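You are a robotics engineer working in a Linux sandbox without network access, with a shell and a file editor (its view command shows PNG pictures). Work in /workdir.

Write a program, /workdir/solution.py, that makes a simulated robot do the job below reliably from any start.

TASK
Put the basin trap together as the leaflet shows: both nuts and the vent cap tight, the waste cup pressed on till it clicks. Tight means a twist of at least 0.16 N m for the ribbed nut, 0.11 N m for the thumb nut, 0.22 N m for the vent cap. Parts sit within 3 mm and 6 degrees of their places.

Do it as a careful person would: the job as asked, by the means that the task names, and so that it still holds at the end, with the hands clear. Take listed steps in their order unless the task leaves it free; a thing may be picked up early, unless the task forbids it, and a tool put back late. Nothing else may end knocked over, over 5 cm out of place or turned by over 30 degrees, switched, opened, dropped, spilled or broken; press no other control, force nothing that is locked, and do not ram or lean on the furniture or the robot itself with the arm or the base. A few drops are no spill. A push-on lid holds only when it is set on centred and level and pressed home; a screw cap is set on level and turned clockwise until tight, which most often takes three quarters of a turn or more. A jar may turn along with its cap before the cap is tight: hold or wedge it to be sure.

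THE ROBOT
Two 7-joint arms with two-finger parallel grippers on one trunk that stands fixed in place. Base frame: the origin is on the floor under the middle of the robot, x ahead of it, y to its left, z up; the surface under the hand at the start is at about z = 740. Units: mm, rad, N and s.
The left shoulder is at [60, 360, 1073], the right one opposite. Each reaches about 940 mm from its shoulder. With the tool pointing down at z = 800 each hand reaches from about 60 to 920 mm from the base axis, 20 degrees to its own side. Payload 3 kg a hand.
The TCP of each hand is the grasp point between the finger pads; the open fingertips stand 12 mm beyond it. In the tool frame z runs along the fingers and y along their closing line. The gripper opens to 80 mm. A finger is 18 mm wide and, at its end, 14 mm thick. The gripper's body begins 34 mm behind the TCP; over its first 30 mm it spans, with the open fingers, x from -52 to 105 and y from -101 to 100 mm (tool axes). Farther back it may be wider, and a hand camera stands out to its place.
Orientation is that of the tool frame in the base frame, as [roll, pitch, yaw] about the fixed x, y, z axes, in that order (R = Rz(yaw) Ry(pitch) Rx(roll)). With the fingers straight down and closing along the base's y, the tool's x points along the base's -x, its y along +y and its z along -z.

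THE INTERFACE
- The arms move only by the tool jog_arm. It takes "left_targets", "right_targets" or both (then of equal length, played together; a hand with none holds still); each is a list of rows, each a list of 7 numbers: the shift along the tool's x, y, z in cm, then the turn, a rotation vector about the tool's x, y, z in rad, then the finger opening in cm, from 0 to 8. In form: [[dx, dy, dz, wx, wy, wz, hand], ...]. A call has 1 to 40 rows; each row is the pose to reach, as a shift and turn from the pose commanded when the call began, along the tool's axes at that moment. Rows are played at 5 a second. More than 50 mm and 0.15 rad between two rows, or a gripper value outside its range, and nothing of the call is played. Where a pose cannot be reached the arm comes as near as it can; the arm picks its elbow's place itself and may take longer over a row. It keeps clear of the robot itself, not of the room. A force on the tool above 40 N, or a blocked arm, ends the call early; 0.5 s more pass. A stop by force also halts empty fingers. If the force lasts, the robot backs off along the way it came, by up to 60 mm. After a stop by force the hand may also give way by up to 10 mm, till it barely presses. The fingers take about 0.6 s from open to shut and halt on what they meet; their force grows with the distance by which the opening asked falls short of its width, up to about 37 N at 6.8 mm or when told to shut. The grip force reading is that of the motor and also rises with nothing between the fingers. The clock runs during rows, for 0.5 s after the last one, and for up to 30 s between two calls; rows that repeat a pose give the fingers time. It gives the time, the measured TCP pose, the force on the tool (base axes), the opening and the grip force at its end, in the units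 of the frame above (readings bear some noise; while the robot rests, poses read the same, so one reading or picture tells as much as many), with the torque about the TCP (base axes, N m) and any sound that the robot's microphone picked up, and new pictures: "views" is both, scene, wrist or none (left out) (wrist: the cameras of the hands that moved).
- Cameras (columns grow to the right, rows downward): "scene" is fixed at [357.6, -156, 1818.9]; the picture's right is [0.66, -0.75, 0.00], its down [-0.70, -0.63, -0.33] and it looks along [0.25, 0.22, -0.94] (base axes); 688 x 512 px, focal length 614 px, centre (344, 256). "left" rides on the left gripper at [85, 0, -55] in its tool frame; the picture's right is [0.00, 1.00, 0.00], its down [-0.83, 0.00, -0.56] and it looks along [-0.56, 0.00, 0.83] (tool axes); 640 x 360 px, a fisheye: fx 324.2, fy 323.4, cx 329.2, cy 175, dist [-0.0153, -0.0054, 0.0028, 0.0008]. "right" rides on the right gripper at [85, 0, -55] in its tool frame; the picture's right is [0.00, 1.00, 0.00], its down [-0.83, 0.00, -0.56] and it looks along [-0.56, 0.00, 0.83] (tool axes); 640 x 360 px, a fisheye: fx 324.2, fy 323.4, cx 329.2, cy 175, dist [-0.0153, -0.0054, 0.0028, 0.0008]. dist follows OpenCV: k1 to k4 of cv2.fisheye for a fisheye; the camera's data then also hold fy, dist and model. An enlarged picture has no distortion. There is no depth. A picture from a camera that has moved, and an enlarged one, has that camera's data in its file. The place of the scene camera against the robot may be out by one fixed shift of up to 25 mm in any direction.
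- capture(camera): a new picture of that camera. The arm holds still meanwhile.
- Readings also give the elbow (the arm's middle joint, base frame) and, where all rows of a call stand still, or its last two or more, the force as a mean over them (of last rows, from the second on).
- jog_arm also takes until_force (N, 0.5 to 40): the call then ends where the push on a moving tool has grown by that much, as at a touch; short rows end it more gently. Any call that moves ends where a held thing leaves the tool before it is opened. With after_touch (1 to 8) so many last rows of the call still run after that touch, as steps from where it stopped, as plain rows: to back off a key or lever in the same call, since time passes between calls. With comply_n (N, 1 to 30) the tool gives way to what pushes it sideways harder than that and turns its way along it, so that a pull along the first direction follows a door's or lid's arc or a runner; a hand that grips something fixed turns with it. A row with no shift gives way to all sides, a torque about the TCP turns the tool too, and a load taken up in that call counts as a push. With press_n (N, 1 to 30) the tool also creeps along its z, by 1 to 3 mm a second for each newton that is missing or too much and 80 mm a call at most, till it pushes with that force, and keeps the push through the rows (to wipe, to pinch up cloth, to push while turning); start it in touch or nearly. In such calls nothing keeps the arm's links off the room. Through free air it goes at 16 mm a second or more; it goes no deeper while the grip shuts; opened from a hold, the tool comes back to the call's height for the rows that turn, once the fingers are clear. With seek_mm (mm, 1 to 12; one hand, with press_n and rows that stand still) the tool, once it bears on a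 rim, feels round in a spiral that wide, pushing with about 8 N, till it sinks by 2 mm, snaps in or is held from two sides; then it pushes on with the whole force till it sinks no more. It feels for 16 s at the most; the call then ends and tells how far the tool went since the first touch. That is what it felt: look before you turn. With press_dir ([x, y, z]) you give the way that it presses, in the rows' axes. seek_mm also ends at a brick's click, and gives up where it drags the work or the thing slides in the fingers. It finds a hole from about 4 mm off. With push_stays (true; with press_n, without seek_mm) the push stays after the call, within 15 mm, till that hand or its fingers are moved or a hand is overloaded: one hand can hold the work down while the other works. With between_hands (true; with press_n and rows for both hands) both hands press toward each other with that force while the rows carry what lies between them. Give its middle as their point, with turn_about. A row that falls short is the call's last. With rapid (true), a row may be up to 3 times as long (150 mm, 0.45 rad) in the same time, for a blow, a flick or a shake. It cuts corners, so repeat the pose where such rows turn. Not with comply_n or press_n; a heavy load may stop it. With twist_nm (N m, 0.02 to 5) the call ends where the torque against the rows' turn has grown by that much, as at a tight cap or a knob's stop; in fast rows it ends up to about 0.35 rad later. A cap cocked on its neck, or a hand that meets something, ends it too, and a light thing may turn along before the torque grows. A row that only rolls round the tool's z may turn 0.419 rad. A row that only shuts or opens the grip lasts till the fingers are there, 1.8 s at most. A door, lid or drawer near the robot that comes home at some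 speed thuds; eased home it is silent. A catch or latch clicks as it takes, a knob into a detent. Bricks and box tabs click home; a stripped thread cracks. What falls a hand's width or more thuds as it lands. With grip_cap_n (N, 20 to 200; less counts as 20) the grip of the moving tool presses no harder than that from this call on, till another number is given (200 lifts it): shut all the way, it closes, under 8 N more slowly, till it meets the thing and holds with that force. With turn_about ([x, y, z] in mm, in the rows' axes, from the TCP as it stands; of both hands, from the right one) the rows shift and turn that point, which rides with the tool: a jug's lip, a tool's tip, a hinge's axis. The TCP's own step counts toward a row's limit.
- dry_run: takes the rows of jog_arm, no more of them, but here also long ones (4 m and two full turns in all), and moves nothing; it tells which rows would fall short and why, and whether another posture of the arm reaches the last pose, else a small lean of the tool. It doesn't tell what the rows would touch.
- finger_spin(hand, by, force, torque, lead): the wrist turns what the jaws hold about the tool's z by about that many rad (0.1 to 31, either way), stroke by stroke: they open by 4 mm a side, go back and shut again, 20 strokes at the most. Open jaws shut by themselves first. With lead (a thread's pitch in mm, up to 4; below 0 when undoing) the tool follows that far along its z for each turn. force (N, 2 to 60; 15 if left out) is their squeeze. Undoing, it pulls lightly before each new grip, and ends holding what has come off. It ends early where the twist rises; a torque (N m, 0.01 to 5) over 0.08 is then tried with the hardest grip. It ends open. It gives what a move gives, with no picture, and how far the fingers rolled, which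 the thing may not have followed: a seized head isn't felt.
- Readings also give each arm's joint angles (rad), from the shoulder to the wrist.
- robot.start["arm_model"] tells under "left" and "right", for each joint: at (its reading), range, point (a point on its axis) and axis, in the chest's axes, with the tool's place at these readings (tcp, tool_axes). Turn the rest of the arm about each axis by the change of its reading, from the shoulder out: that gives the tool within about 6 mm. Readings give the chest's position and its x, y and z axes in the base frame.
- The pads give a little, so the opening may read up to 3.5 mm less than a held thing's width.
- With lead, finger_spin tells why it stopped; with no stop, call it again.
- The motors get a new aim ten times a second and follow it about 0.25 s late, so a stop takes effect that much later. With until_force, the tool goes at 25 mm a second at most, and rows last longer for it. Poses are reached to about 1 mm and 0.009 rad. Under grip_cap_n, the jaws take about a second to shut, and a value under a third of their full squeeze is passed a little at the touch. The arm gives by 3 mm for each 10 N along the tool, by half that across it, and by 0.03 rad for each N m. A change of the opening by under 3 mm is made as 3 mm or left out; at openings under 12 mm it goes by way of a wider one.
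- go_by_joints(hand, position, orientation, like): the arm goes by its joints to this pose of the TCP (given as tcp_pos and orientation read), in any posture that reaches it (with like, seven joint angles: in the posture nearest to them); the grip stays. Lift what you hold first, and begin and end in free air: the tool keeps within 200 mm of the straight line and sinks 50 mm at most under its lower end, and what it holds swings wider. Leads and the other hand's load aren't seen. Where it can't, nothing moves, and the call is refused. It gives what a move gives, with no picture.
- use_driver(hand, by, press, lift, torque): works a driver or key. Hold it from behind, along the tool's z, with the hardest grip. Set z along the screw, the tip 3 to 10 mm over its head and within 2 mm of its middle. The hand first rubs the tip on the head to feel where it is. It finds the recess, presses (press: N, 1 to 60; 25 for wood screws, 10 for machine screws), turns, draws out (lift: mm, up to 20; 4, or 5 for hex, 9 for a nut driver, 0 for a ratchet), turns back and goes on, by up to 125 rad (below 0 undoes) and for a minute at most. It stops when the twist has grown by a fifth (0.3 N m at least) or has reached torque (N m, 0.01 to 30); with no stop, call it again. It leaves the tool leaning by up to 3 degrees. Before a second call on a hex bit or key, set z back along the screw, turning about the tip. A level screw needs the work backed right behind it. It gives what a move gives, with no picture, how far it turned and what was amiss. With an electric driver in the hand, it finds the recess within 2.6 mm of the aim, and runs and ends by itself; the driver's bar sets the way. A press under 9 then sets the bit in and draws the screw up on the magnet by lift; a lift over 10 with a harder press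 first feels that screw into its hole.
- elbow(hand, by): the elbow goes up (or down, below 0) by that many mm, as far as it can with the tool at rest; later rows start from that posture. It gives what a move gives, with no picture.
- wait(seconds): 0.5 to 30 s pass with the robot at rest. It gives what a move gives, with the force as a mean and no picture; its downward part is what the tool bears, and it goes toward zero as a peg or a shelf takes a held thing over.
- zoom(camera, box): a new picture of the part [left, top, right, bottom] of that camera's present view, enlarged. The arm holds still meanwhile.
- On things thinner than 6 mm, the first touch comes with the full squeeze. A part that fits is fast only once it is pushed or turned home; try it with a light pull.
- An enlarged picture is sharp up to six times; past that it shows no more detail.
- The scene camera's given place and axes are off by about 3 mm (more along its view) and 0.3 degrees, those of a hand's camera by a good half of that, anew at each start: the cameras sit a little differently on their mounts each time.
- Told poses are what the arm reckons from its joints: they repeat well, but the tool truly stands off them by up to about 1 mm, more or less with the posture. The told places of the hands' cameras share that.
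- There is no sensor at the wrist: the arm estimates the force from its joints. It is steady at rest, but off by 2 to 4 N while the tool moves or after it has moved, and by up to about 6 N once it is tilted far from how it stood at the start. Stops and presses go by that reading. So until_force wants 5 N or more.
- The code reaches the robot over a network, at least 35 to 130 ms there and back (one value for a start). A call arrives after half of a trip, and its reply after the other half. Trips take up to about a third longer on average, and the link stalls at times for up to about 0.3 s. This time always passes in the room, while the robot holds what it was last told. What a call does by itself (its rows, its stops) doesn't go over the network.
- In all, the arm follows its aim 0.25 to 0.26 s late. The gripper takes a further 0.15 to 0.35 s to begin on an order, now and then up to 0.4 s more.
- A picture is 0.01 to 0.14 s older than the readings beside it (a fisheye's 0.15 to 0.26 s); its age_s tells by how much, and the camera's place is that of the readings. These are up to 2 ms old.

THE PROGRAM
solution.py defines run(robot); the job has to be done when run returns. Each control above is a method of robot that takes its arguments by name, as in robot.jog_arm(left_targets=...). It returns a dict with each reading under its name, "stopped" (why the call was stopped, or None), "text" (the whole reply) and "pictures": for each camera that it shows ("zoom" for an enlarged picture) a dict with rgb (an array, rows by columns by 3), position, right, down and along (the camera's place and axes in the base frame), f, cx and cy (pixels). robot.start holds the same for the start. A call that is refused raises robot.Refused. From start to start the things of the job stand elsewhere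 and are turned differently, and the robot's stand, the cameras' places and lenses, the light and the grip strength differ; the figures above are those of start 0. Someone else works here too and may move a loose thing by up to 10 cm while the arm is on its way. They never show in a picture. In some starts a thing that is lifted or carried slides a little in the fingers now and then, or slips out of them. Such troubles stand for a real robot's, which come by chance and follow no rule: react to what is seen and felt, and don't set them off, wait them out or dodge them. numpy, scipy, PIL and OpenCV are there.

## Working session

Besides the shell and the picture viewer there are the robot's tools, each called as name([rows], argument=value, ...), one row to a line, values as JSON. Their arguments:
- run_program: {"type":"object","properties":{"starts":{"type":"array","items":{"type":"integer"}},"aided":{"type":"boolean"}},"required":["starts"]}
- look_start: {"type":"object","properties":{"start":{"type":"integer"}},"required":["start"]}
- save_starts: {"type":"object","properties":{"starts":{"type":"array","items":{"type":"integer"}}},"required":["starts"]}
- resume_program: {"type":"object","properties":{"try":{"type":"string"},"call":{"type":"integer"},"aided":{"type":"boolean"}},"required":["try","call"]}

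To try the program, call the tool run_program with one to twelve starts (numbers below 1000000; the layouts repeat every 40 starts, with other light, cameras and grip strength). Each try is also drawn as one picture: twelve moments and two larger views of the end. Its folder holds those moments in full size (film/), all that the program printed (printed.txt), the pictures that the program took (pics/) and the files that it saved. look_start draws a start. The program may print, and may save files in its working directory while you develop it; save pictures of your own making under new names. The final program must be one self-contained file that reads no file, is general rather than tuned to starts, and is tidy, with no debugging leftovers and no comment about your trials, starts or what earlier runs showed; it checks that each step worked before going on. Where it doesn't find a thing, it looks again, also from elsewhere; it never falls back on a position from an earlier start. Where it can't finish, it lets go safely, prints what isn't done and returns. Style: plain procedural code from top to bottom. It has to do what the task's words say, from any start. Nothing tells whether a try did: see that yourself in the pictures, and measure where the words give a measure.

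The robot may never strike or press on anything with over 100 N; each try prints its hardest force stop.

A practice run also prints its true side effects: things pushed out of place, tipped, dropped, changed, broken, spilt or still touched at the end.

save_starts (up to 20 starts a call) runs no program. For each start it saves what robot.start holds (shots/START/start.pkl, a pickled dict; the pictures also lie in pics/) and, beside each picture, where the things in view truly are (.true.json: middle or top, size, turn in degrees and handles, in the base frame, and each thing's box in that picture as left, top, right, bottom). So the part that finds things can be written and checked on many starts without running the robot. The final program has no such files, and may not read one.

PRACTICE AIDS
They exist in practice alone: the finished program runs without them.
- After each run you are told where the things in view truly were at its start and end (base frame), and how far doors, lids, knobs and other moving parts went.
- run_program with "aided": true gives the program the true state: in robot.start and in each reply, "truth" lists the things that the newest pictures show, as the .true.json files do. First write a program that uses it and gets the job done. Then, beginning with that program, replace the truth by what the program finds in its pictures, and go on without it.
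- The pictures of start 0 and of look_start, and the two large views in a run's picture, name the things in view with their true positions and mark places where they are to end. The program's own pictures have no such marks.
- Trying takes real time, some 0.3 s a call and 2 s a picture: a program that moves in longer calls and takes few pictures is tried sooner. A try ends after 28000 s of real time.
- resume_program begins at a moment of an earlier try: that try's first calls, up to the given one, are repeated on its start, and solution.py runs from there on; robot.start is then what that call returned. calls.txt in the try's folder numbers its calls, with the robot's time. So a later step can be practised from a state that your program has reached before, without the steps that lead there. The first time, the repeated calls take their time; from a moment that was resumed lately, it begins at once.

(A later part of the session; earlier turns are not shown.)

View /tmp/m.png

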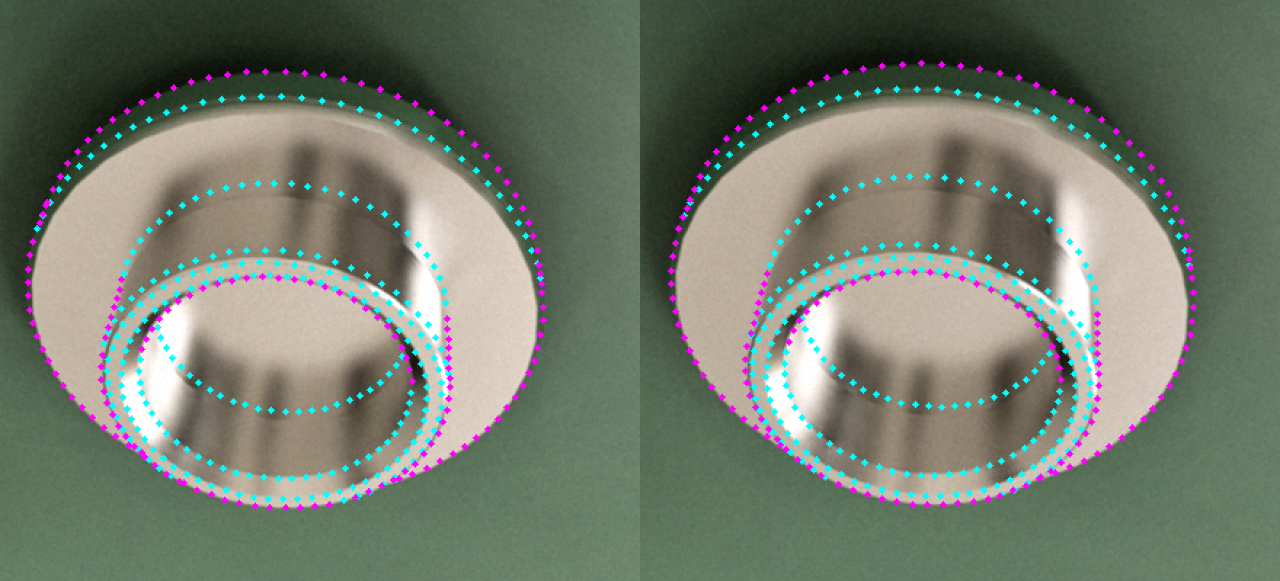

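```bash
cd /workdir; ls; ls src dev; wc -l src/*
```

```text
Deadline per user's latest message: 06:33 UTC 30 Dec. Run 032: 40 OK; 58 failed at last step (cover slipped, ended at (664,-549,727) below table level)
Cover landing on edge can SINK into the table slab (centre z 724-738, creeps 1 mm/s) - seen twice (025, 032_58). Thumb on layout 18 rolls only ~1 rad/stroke -> needs >4 finger_spin calls.
dev/x_drop.py = drop-recovery harness (new API): dev/rs.sh TRY CALL < dev/x_drop.py, edit PLAN at top.
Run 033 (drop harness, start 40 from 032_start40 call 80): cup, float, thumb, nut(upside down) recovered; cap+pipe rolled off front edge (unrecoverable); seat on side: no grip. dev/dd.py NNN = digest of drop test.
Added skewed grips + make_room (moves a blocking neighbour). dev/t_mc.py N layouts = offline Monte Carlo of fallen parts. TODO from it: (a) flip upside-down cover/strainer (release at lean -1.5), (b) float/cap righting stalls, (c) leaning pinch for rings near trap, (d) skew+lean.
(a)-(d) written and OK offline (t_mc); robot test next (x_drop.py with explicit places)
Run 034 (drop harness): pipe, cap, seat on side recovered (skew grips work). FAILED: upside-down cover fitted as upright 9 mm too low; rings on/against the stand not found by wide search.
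__pycache__
data
dev
pics
runs
shots
solution.py
src
start0
dev:
base0.py
cal.py
calls.py
dbg.py
dd.py
dig.py
ed.py
exp.py
lint.py
log.py
mk.sh
rs.sh
sheet.py
t_bias.py
t_col.py
t_fall.py
t_fit.py
t_grip.py
t_hold.py
t_hold2.py
t_l3.py
t_mc.py
t_ortho.py
t_parts.py
t_sur.py
util.py
x_drop.py

src:
10_shapes.py
20_fit.py
30_motion.py
40_survey.py
50_reach.py
60_look.py
65_search.py
70_take.py
80_mount.py
  194 src/10_shapes.py
  150 src/20_fit.py
  176 src/30_motion.py
  225 src/40_survey.py
  204 src/50_reach.py
  120 src/60_look.py
   73 src/65_search.py
  330 src/70_take.py
  260 src/80_mount.py
 1732 total
```

```bash
cd /workdir; cat src/10_shapes.py src/20_fit.py src/30_motion.py
```

```text
"""Puts the basin trap together as the leaflet shows. Units: mm, rad, N."""
from collections import namedtuple

import cv2
import numpy as np
from scipy.optimize import least_squares, linear_sum_assignment
from scipy.spatial.transform import Rotation

UP = np.array([0.0, 0.0, 1.0])
TABLE = 740.0


# ---------------------------------------------------------------- the parts

def ring_profile(inner, outer, height, inner_bevel, outer_bevel):
    a, b = inner_bevel, outer_bevel
    return [(inner + a, 0), (outer - b, 0), (outer, b), (outer, height - b), (outer - b, height),
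            (inner + a, height), (inner, height - a), (inner, a)]


# Every part is round. Its half section is a list of (radius, height over its foot).
# The two necks of the trap body count their heights from their rims.
PROFILE = {
    'pipe': [(13.35, 0), (15, 0), (15.95, 1), (15.95, 56.1), (16, 56.1), (16, 62), (15.95, 62), (15.95, 84), (15, 85), (13.35, 85)],
    'washer': ring_profile(16.5, 20.65, 8, 1.0, 0.8),
    'nut': [(22.7, 0), (25.9, 0), (25.9, 23.8), (24.7, 25), (16.75, 25), (16.75, 22.5), (21.4, 22.5), (21.4, 1.3)],
    'ring': ring_profile(18.55, 23.4, 5, 1.3, 1.3),
    'seat': [(0, 0), (10.8, 0), (12, 1.2), (12, 14.3), (15.95, 14.3), (15.95, 22), (14.95, 23), (9.65, 23), (8.45, 21.8),
             (8.45, 3), (0, 3)],
    'float': [(0, 0), (7.1, 0), (8, 0.9), (8, 15), (7.1, 15.9), (6, 15.9), (6, 31.8), (5.15, 32.7), (0, 32.7)],
    'cap': [(19.65, 0), (22.75, 0), (22.75, 39.5), (21.5, 40.8), (0, 40.8), (0, 38), (18.4, 38), (18.4, 1.25)],
    'cup': [(16.5, 0), (20.4, 0), (20.4, 35.8), (28.3, 35.8), (28.3, 39.2), (20.4, 39.2), (20.4, 43.3), (19.4, 44.3),
            (17.35, 44.3), (17.35, 26), (4.5, 26), (4.5, 42.7), (3, 42.7), (3, 66.5), (2, 67.5), (0, 67.5), (0, 22),
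            (16.5, 22)],
    'gasket': ring_profile(20.9, 28.3, 6, 1.0, 0.4),
    'strainer': [(3.6, 0), (28.3, 0), (28.3, 2), (27.3, 3), (8, 3), (8, 11), (3.6, 11)],
    'thumb': ring_profile(3.35, 12.35, 12.4, 0.35, 1.0),
    'cover': [(13, 0), (16, 0), (16, 11), (26.9, 11), (26.9, 16), (18, 18.8), (9, 20.4), (0, 21), (0, 12), (13, 12)],
    'inlet': [(16.4, -40), (20.85, -40), (20.85, -1), (19.85, 0), (17.9, 0), (16.4, -1.5)],
    'vent': [(12.5, -45), (20.85, -45), (20.85, -22), (23.35, -22), (23.35, -18), (17.95, -18), (17.95, -1.2),
             (16.75, 0), (13.7, 0), (12.5, -1.2)],
}
RADIUS = {name: max(r for r, z in section) for name, section in PROFILE.items()}
BORE = {name: min(r for r, z in section) for name, section in PROFILE.items()}
HEIGHT = {name: max(z for r, z in section) for name, section in PROFILE.items()}
RINGS = ('washer', 'ring', 'gasket')
EITHER_WAY_UP = (*RINGS, 'thumb')
TITLE = {'pipe': 'inlet pipe', 'washer': 'blue washer', 'nut': 'ribbed nut', 'ring': 'red ring', 'seat': 'valve seat',
         'float': 'valve float', 'cap': 'vent cap', 'cup': 'waste cup', 'gasket': 'black gasket', 'strainer': 'strainer',
         'thumb': 'thumb nut', 'cover': 'drain cover', 'inlet': 'inlet neck', 'vent': 'vent neck'}

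# The leaflet's steps in their order. Each gives the part's neck and what it is aimed at, then three heights of its
# foot over the neck's rim: where it is clear of everything, where the hand brings it, and where it ends.
Step = namedtuple('Step', 'neck guide clear set_on home')
STEPS = {
    'pipe': Step('inlet', 'inlet', 0, -30.5, -30.5),
    'washer': Step('inlet', 'pipe', 54.5, 52.5, 0),
    'nut': Step('inlet', 'pipe', 54.5, -4.5, -13.5),
    'ring': Step('vent', 'vent', 0, -1.2, -18),
    'seat': Step('vent', 'vent', 0, -14.3, -14.3),
    'float': Step('vent', 'seat', 8.7, -11.5, -11),
    'cap': Step('vent', 'seat', 22.5, -2.4, -12),
    'cup': Step('inlet', 'pipe', 54.5, 36.4, 35.1),
    'gasket': Step('inlet', 'cup', 102.6, 78, 74.3),
    'strainer': Step('inlet', 'cup', 102.6, 80.4, 80.4),
    'thumb': Step('inlet', 'cup', 102.6, 96.4, 91.5),
    'cover': Step('inlet', 'thumb', 104, 92, 92),
}
# The height of the fingertips over a part's foot and the opening that the jaws then read. Rings are held by their wall.
GRIP = {'pipe': (62, 31.2), 'washer': (1.6, 5), 'nut': (17, 50.7), 'ring': (1.4, 5.5), 'seat': (15.5, 31.2),
        'float': (22, 10.6), 'cap': (22, 45.5), 'cup': (28, 55.6), 'gasket': (1.4, 7.8), 'strainer': (4, 14.8),
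        'thumb': (2.2, 23.6), 'cover': (5, 52.4)}
# A part that has fallen over is gripped where it is widest, so far over its foot.
WAIST = {'pipe': 60, 'nut': 15, 'seat': 18, 'float': 14, 'cap': 22, 'cup': 37.5, 'strainer': 3, 'thumb': 9, 'cover': 13.5}
# The twist to which the threads are turned (N m), well over what counts as tight, and their pitch.
THREADS = {'nut': (0.3, 3), 'cap': (0.36, 3), 'thumb': (0.2, 1)}
# A ring is tipped by so much as it goes on, so that its far side hooks over first.
HOOK = {'washer': 0.11, 'ring': 0.11, 'gasket': 0.0}
FINGERTIP = 12.3
PALM = 34.0


def steps_before(name):
    return list(STEPS)[:list(STEPS).index(name)]


# ---------------------------------------------------------------- geometry

def unit(v):
    return v / np.maximum(np.linalg.norm(v, axis=-1, keepdims=True), 1e-9)


def turn(vector):
    return Rotation.from_rotvec(vector).as_matrix()


def angle_between(a, b):
    return float(np.arccos(np.clip(a @ b, -1, 1)))


def swing(a, b):
    """The shortest turn that takes the direction a to b."""
    normal = np.cross(a, b)
    if np.linalg.norm(normal) < 1e-6:
        normal = np.cross(a, [0.6, 0.8, 0.0])
    return turn(unit(normal) * angle_between(a, b))


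def circle(radius, height, count):
    a = (np.arange(count) + 0.5) * 2 * np.pi / count
    return np.c_[radius * np.cos(a), radius * np.sin(a), np.full(count, float(height))]


def hull_points(name, foot, axis, above=-99):
    """Points on the rims of a part that stands with its foot and axis as given."""
    local = np.vstack([circle(r, max(z, above), 20) for r, z in PROFILE[name]])
    return foot + local @ swing(UP, axis).T


def skin(name):
    """Circles on a part's surface, about a millimetre apart."""
    section = np.array(PROFILE[name], float)
    return np.array([circle(*(a + (b - a) * s), 20) for a, b in zip(section, np.roll(section, -1, 0))
                     for s in np.arange(0, 1, 1 / np.ceil(np.linalg.norm(b - a)))])


SKIN = {name: skin(name) for name in PROFILE}


def resting_tilts(name):
    """For each degree of tilt, the tilt (rad) at which a part comes to rest when it is let go so on the table."""
    rims, tilts = SKIN[name][:, 0], np.radians(np.arange(181))
    radii = np.hypot(rims[:, 0], rims[:, 1])
    middle = np.average(rims[:, 2], weights=radii)
    height = (np.outer(np.sin(tilts), radii) + np.outer(np.cos(tilts), middle - rims[:, 2])).max(1)
    lower = np.array([max(k - 3, 0) + height[max(k - 3, 0):k + 4].argmin() for k in range(181)])
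    for _ in range(7):
        lower = lower[lower]
    return tilts[lower]


RESTS = {name: resting_tilts(name) for name in STEPS}


def tilt_of(axis):
    return angle_between(axis, UP)


def upright(axis):
    return tilt_of(axis) < 0.15


def on_its_side(axis):
    return np.hypot(*axis[:2]) > 0.15


def level(axis):
    return abs(axis[2]) > np.cos(0.04)


def leaning(tilt, towards):
    """The axis of a part that is tilted so far in this direction."""
    return np.array([np.sin(tilt) * np.cos(towards), np.sin(tilt) * np.sin(towards), np.cos(tilt)])


def middle_of(name, foot, axis):
    return foot + axis * HEIGHT[name] / 2


def laid(name, place, axis):
    """The foot of a part with this axis that lies on the level of a place, with its middle over it."""
    foot = place - axis * HEIGHT[name] / 2
    return foot + UP * (place[2] - hull_points(name, foot, axis)[:, 2].min())


def project(picture, points):
    """The pixels at which a picture shows points of the base frame."""
    d = (points - picture['position']) @ np.array([picture['right'], picture['down'], picture['along']]).T
    x, y, z = d[..., 0], d[..., 1], d[..., 2]
    if picture.get('model') == 'fisheye':
        r = np.maximum(np.hypot(x, y), 1e-6)
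        t = np.arctan2(r, z)
        scale = t * np.polyval([*picture['dist'][::-1], 1], t * t) / r
    else:
        scale = 1 / np.maximum(z, 1e-3)
    return np.stack([picture['cx'] - 0.5 + picture['f'] * x * scale,
                     picture['cy'] - 0.5 + picture.get('fy', picture['f']) * y * scale], -1)


def paint_hull(mask, picture, points, value=1):
    pixels = np.clip(project(picture, points), -5000, 5000).round().astype(np.int32)
    cv2.fillConvexPoly(mask, cv2.convexHull(pixels), value)


# ---------------------------------------------------------------- measuring a part by its edges

# A measured pose, the share of the part's outline that lies on edges of the picture, and how much more of all its
# edges is borne out than not.
Fit = namedtuple('Fit', 'foot axis share support')


def in_sight(points, eye, stack):
    """Which points are seen from eye past a stack of parts, each given by its name and the height of its foot."""
    section = np.zeros((3200, 320), np.uint8)
    for name, height in stack:
        cv2.fillPoly(section, [np.round((np.array(PROFILE[name]) + [0, height + 160]) * 10).astype(np.int32)], 1)
    section = cv2.erode(section, np.ones((3, 3), np.uint8))
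    rays = points[:, None] + unit(eye - points)[:, None] * np.geomspace(0.3, 90, 160)[:, None]
    rows = np.clip((rays[..., 2] + 160.05) * 10, 0, 3199).astype(int)
    columns = np.clip((np.hypot(rays[..., 0], rays[..., 1]) + 0.05) * 10, 0, 319).astype(int)
    return ~section[rows, columns].any(1)


def visible_edges(name, eye, above, stack):
    """Points, tangents and weights of the edges seen from eye, in the part's frame. Outlines weigh 1, creases less."""
    section = np.array(PROFILE[name], float)
    points, tangents, weights = [], [], []
    for i, (r, z) in enumerate(section):
        r_next, z_next = section[(i + 1) % len(section)]
        sides = unit(np.array([section[i] - section[i - 1], [r_next - r, z_next - z]]))
        if r > 1 and sides[0] @ sides[1] < 0.95:
            radial = circle(1, 0, int(24 + 2.5 * r))
            rim = radial * r + UP * z
            facing = [((radial * dz - UP * dr) * (eye - rim)).sum(1) > 0 for dr, dz in sides]
            convex = sides[0, 0] * sides[1, 1] > sides[0, 1] * sides[1, 0]
            keep = facing[0] | facing[1] if convex else facing[0] & facing[1]
            points.append(rim[keep])
            tangents.append(np.cross(UP, radial)[keep])
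            weights.append(np.where(facing[0] ^ facing[1], 1.0, 0.4 if convex else 0.15)[keep])
        if r > 1 and r_next == r and z_next - z > 4 and np.hypot(*eye[:2]) > r + 1:
            heights = np.arange(z + 1, z_next - 0.5, 1.5)
            for sign in (-1, 1):
                a = np.arctan2(eye[1], eye[0]) + sign * np.arccos(r / np.hypot(*eye[:2]))
                points.append([r * np.cos(a), r * np.sin(a), 0] + np.outer(heights, UP))
                tangents.append(np.tile(UP, (len(heights), 1)))
                weights.append(np.full(len(heights), 0.15 if name in ('nut', 'cap', 'thumb', 'inlet', 'vent') else 1.0))
    points, tangents, weights = np.vstack(points), np.vstack(tangents), np.concatenate(weights)
    keep = in_sight(points, eye, [(name, 0), *stack]) & (points[:, 2] >= above)
    return points[keep], tangents[keep], weights[keep]


def edge_maps(rgb):
    """The smoothed picture; for twelve directions, how clearly each pixel lies on an edge across it (0 to 1); the grain."""
    smooth = cv2.GaussianBlur(np.sqrt(rgb.astype(np.float32)) * 16, (0, 0), 1.1)
    gx, gy = cv2.Sobel(smooth, -1, 1, 0) / 8, cv2.Sobel(smooth, -1, 0, 1) / 8
    xx, xy, yy = (cv2.GaussianBlur(m.sum(2), (0, 0), 0.8) for m in (gx * gx, gx * gy, gy * gy))
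    grain = float(np.median(np.sqrt(xx + yy)))
    across = [np.sqrt(np.abs(xx * c * c + 2 * xy * c * s + yy * s * s))
              for c, s in ((float(np.cos(a)), float(np.sin(a))) for a in np.arange(12) * np.pi / 12)]
    clear = [np.maximum(across[k] - across[(k + 6) % 12] - 0.6 * grain, 0) for k in range(12)]
    return smooth, [m / (m + 1.0 + grain) for m in clear], grain


def spread_maps(maps, width):
    """The edge maps with their edges widened by so many pixels, and how many times smaller they are made."""
    shrink = max(1, int(width / 1.5))
    size = 2 * int(width * 0.6) + 1
    wide = [cv2.dilate(m, np.ones((size, size), np.uint8))[::shrink, ::shrink] for m in maps]
    return np.array([np.pad(cv2.GaussianBlur(m, (0, 0), 0.6 * width / shrink), 1) for m in wide]), shrink


def fit_part(picture, name, foot, axis=UP, sideways=6.0, depth=4.0, tilt=0.0, above=-12, stack=()):
    """Lays a part's edges over those of an enlarged picture, searching so far round the given pose."""
    if 'edges' not in picture:
        picture['edges'] = edge_maps(picture['rgb'])
    smooth, maps, grain = picture['edges']
    hidden = np.pad(picture['hidden'][3:-3, 3:-3], 3, constant_values=1)
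    limit = np.array(hidden.shape[::-1]) - 1
    frame = swing(UP, axis)
    top = foot + axis * HEIGHT[name]
    sight = swing(UP, unit(top - picture['position']))
    px_per_mm = picture['f'] / ((top - picture['position']) @ picture['along'])
    span = np.array([sideways, sideways, depth, tilt, tilt])
    lever = max(RADIUS[name], 0.5 * (HEIGHT[name] - max(above, 0)))
    per_mm = np.array([1, 1, np.linalg.norm(top - picture['position']) / lever, 1.5 / lever, 1.5 / lever])

    def poses(x):
        return top + x[:, :3] @ sight.T, frame @ turn(np.c_[x[:, 3:], np.zeros(len(x))])

    def pixels(x, points):
        tops, frames = poses(x)
        return project(picture, tops[:, None] + (points - UP * HEIGHT[name]) @ frames.transpose(0, 2, 1))

    def edges(x):
        tops, frames = poses(x[None])
        eye = (picture['position'] - tops[0]) @ frames[0] + UP * HEIGHT[name]
        points, tangents, weights = visible_edges(name, eye, above, stack)
        at = pixels(x[None], points)[0]
        normals = unit(pixels(x[None], points + 0.1 * tangents)[0] - at)[:, ::-1] * [1, -1]
        u, v = np.clip(at.round(), 0, limit).astype(int).T
        keep = hidden[v, u] == 0
        return points[keep], normals[keep], weights[keep]

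    def scores(x, seen, spread):
        (points, normals, weights), (wide, shrink) = seen, spread
        bins = np.round(np.arctan2(normals[:, 1], normals[:, 0]) * 12 / np.pi).astype(int) % 12
        at = np.clip(pixels(x, points) / shrink + 1.5, 0, np.array(wide.shape[:0:-1]) - 1).astype(int)
        return wide[bins, at[..., 1], at[..., 0]] @ weights / max(weights.sum(), 1)

    def snap(x, seen, reach):
        points, normals, weights = seen
        at = pixels(x[None], points)[0]
        steps = np.arange(-reach - 1.5, reach + 1.6, 0.5)
        line = (at[:, None] + normals[:, None] * steps[:, None]).astype(np.float32)
        along = normals[:, None, ::-1].astype(np.float32) * np.float32([1, -1])
        colours = sum(cv2.remap(smooth, line + k * along, None, cv2.INTER_LINEAR) for k in (-4, -2, 0, 2, 4)) / 5
        slope = np.linalg.norm(colours[:, 4:] - colours[:, :-4], axis=2) / 2
        before, here, after = slope[:, :-2], slope[:, 1:-1], slope[:, 2:]
        peaks = np.where((here >= before) & (here > after), here, 0)
        pick = np.arange(len(at)), (peaks * np.exp(-(steps[3:-3] / reach) ** 2)).argmax(1)
        shift = steps[3:-3][pick[1]] + 0.25 * (after - before)[pick] / np.maximum((2 * here - before - after)[pick], 1e-6)
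        clear = np.clip(peaks[pick] / (0.5 + grain) - 0.7, 0, 1)
        return at + normals * np.where(clear > 0, shift, 0)[:, None], clear

    random = np.random.default_rng(0)
    cloud = random.uniform(-1, 1, (2500, 5)) * span * random.choice([0.3, 1, 1], (2500, 5))
    best = np.zeros(5)
    for blur in (1.6, 0.8, 0.4, 0.2, 0.1):
        if blur > 0.4 and (span / per_mm).max() < 3 * blur:
            continue
        spread = spread_maps(maps, max(blur * px_per_mm, 1.0))
        for _ in range(3):
            seen = edges(best)
            if len(seen[0]) < 15:
                return Fit(foot, axis, 0.0, -99.0)
            leaders = cloud[np.argsort(-scores(cloud, seen, spread))[:30]]
            best = leaders[0]
            noise = random.normal(0, 1, (600, 5)) * np.minimum(blur * per_mm, span / 2) * random.choice([0.3, 0.7, 1.5], (600, 1))
            cloud = np.clip(np.vstack([leaders, np.tile(leaders, (20, 1)) + noise]), -1.2 * span, 1.2 * span)
    seen = points, normals, weights = edges(best)
    if len(points) < 15:
        return Fit(foot, axis, 0.0, -99.0)
    for reach in (2.5, 2.0, 1.5):
        found, clear = snap(best, seen, reach)

        def misses(y):
            return np.r_[((pixels((y * span)[None], points)[0] - found) * normals).sum(1) * np.sqrt(weights) * clear, y]

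        best = least_squares(misses, best / np.maximum(span, 1e-9), loss='soft_l1', f_scale=0.5).x * span
    tops, frames = poses(best[None])
    axis, clear = frames[0][:, 2], snap(best, seen, 2.0)[1]
    return Fit(tops[0] - axis * HEIGHT[name], axis, np.average(clear, weights=weights ** 3), weights @ (clear - 0.6))


# ---------------------------------------------------------------- moving and looking

ARMS = {hand: {'bias': np.zeros(3), 'lens_shift': np.zeros(3), 'opening': 80.0, 'holds': None} for hand in ('left', 'right')}
FIXTURES = {}  # trap, board and leaflet: (middle of the foot, yaw)
PARTS = {}  # the necks, and each part that has been seen and isn't held: (foot, axis)
LAST_SEEN = {}  # each part whose place is in doubt: where to look for it first
MOUNTED = []
PUSHED = []
CLICKS = []


class Trouble(Exception):
    """A step did not go as it should."""


def note(reply):
    """Keeps the readings of a reply."""
    for hand, arm in ARMS.items():
        if hand + '_tcp_pos' in reply:
            at = reply[hand + '_tcp_pos'] + arm['bias']
            if np.linalg.norm(at - arm.get('at', 0)) > 0.3:
                arm['aim'] = at
            arm['at'] = at
            arm['axes'] = Rotation.from_euler('xyz', reply[hand + '_orientation']).as_matrix()
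            arm['width'] = reply[hand + '_width']
            arm['force'] = np.array(reply[hand + '_ft_force'], float)
            arm['joints'] = np.array(reply[hand + '_joint angles'], float)
    if 'snap' in str(reply.get('heard')) or 'click' in str(reply.get('heard')):
        CLICKS.append(reply['heard'])
    return reply


def read_start(robot):
    note(robot.start)
    for hand, arm in ARMS.items():
        lens = {key: value for key, value in robot.start['pictures'][hand].items() if key != 'rgb'}
        for key in ('right', 'down', 'along'):
            lens[key] = lens[key] @ arm['axes']
        lens['position'] = (lens['position'] - arm['at']) @ arm['axes']
        model = {key: np.array(value, float) for key, value in robot.start['arm_model'][hand].items()}
        for key in ('point', 'axis', 'tcp', 'tool_axes'):
            model[key] = model[key] @ robot.start['chest axes']
        for key in ('point', 'tcp'):
            model[key] += robot.start['chest position']
        arm.update(model=model, shoulder=model['point'][0], lens=lens)


def tool_axes(yaw, lean=0.0):
    """Fingers down. At yaw 0 the camera is on the robot's side; a lean above 0 swings the fingertips away from it."""
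    return turn(UP * yaw) @ np.diag([-1.0, 1.0, -1.0]) @ turn([0, -lean, 0])


def bearing(hand, at):
    """The direction in which points lie from the hand's shoulder."""
    offset = at - ARMS[hand]['shoulder']
    return np.arctan2(offset[..., 1], offset[..., 0])


def easy_yaw(hand, at):
    """The yaw of a tool over this point that has the wrist in the middle of its range."""
    model = ARMS[hand]['model']
    return bearing(hand, at) - model['axis'][6] @ model['tool_axes'][2] * model['range'][6].mean()


def heading(hand, at, axes):
    """The tool's yaw, counted so that it runs on without a jump over the whole range of the wrist."""
    middle = easy_yaw(hand, at)
    return middle + (np.arctan2(-axes[..., 0, 1], axes[..., 1, 1]) - middle + np.pi) % (2 * np.pi) - np.pi


def poses_between(hand, start, end, step):
    """Tool poses along a straight line, so many mm apart at most. The wrist turns the way that is open to it."""
    yaw = heading(hand, *end) - heading(hand, *start)
    tip = Rotation.from_matrix(start[1].T @ turn(-UP * yaw) @ end[1]).as_rotvec()
    count = int(max(np.linalg.norm(end[0] - start[0]) / step, (abs(yaw) + np.linalg.norm(tip)) / 0.14)) + 1
    return [(start[0] + (end[0] - start[0]) * s, turn(UP * yaw * s) @ start[1] @ turn(tip * s))
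            for s in np.arange(1, count + 1) / count]


def follow(robot, hand, poses, **options):
    """Takes the tool through these poses, one a row. Gives the reason if it was stopped on the way.

    Rows count from the pose last commanded (the aim), round which the measured one scatters."""
    arm = ARMS[hand]
    while poses:
        turned = np.cumsum([np.linalg.norm(a[1] - b[1]) for a, b in zip([(0, arm['axes'])] + poses, poses)])
        count = min(np.searchsorted(turned, 4.0), 40)
        batch, poses = poses[:count], poses[count:]
        rows = [[*map(float, (at - arm['aim']) @ arm['axes'] / 10),
                 *map(float, Rotation.from_matrix(arm['axes'].T @ axes).as_rotvec()), arm['opening'] / 10] for at, axes in batch]
        reply = note(robot.jog_arm(**{hand + '_targets': rows}, **{key: value for key, value in options.items() if value}))
        if arm['holds'] and ('left the tool' in (reply['stopped'] or '') or arm['width'] < 0.4 * arm['holds']['width']):
            raise lost(hand)
        miss = arm['at'] - batch[-1][0]
        if reply['stopped'] or ('out of reach' in reply['text'] and np.linalg.norm(miss) > 4):
            return reply['stopped'] or 'out of reach'
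        if np.linalg.norm(miss) < 2.5:
            arm['aim'] = batch[-1][0] + 0.35 * miss


def lost(hand):
    """Notes that a part has slipped out of a hand, and gives the trouble to raise."""
    arm = ARMS[hand]
    name, arm['holds'] = arm['holds']['name'], None
    LAST_SEEN[name] = arm['at']
    return Trouble(f'the {TITLE[name]} slipped out of the fingers')


def move(robot, hand, at=None, axes=None, opening=None, step=30.0, rest=0, **options):
    """Moves the tool in a straight line by so many mm a row, then rests for some rows. Gives the reason of a stop."""
    arm = ARMS[hand]
    goal = arm['at'] if at is None else at, arm['axes'] if axes is None else axes
    if opening is not None:
        arm['opening'] = float(np.clip(opening, 0, 80))
    return follow(robot, hand, poses_between(hand, (arm['at'], arm['axes']), goal, step) + [goal] * rest, **options)


def load_pose(hand):
    """The foot and the axis of the part that a hand holds."""
    arm = ARMS[hand]
    return arm['at'] + arm['axes'] @ arm['holds']['foot'], arm['axes'] @ arm['holds']['axis']


def hand_camera(hand):
    """The data of a hand's camera where it is now."""
    arm = ARMS[hand]
    camera = dict(arm['lens'], position=arm['at'] + arm['axes'] @ (arm['lens']['position'] + arm['lens_shift']))
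    for key in ('right', 'down', 'along'):
        camera[key] = arm['axes'] @ camera[key]
    return camera


def box_corners(x, y, z):
    return np.array([(a, b, c) for a in x for b in y for c in z], float)


def finger_mask(picture, at, axes, width):
    """What a hand's own fingers cover in its picture."""
    mask, gap = np.zeros(picture['rgb'].shape[:2], np.uint8), width / 2
    pad = box_corners((-10.5, 10.5), (gap - 1.5, gap + 16), (-12, 12.5))
    shank = np.vstack([box_corners((-11, 11), (gap + 5, gap + 17), [-10]), box_corners((-12, 12), (gap + 14, gap + 29), [-36])])
    for side in (-1, 1):
        for corners in (pad, shank):
            paint_hull(mask, picture, at + (corners * [1, side, 1]) @ axes.T)
    return mask


def close_up(robot, hand, points, margin):
    """An enlarged picture of these points with so many mm round them; what the fingers cover is marked as hidden."""
    arm, camera = ARMS[hand], hand_camera(hand)
    pixels = project(camera, points)
    border = margin * camera['f'] / np.linalg.norm(points.mean(0) - camera['position'])
    low, high = np.maximum(pixels.min(0) - border, 0), np.minimum(pixels.max(0) + border, [640, 360])
    if (high - low).min() < 12:
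        raise Trouble('the place is out of view')
    picture = dict(robot.zoom(camera=hand, box=[int(v) for v in (*low, *high)])['pictures']['zoom'])
    picture['position'] = picture['position'] + arm['axes'] @ arm['lens_shift'] + arm['bias']
    picture['hidden'] = finger_mask(picture, arm['at'], arm['axes'], arm['width'])
    return picture


def stack_under(name, foot):
    """The neck and the mounted parts that share this part's place, each with the height of its foot over this one's."""
    return [(other, PARTS[other][0][2] - foot[2]) for other in ('inlet', 'vent', *MOUNTED)
            if other != name and np.linalg.norm((PARTS[other][0] - foot)[:2]) < 10]


def measure(robot, hand, name, foot, axis=UP, sideways=3.0, above=-12, **search):
    """The fit of a part or a neck to an enlarged picture."""
    holds = ARMS[hand]['holds']
    picture = close_up(robot, hand, hull_points(name, foot, axis, above), sideways + 3)
    if holds and holds['name'] != name:
        paint_hull(picture['hidden'], picture, hull_points(holds['name'], *load_pose(hand)))
    return fit_part(picture, name, foot, axis, sideways, above=above, stack=stack_under(name, foot), **search)
```

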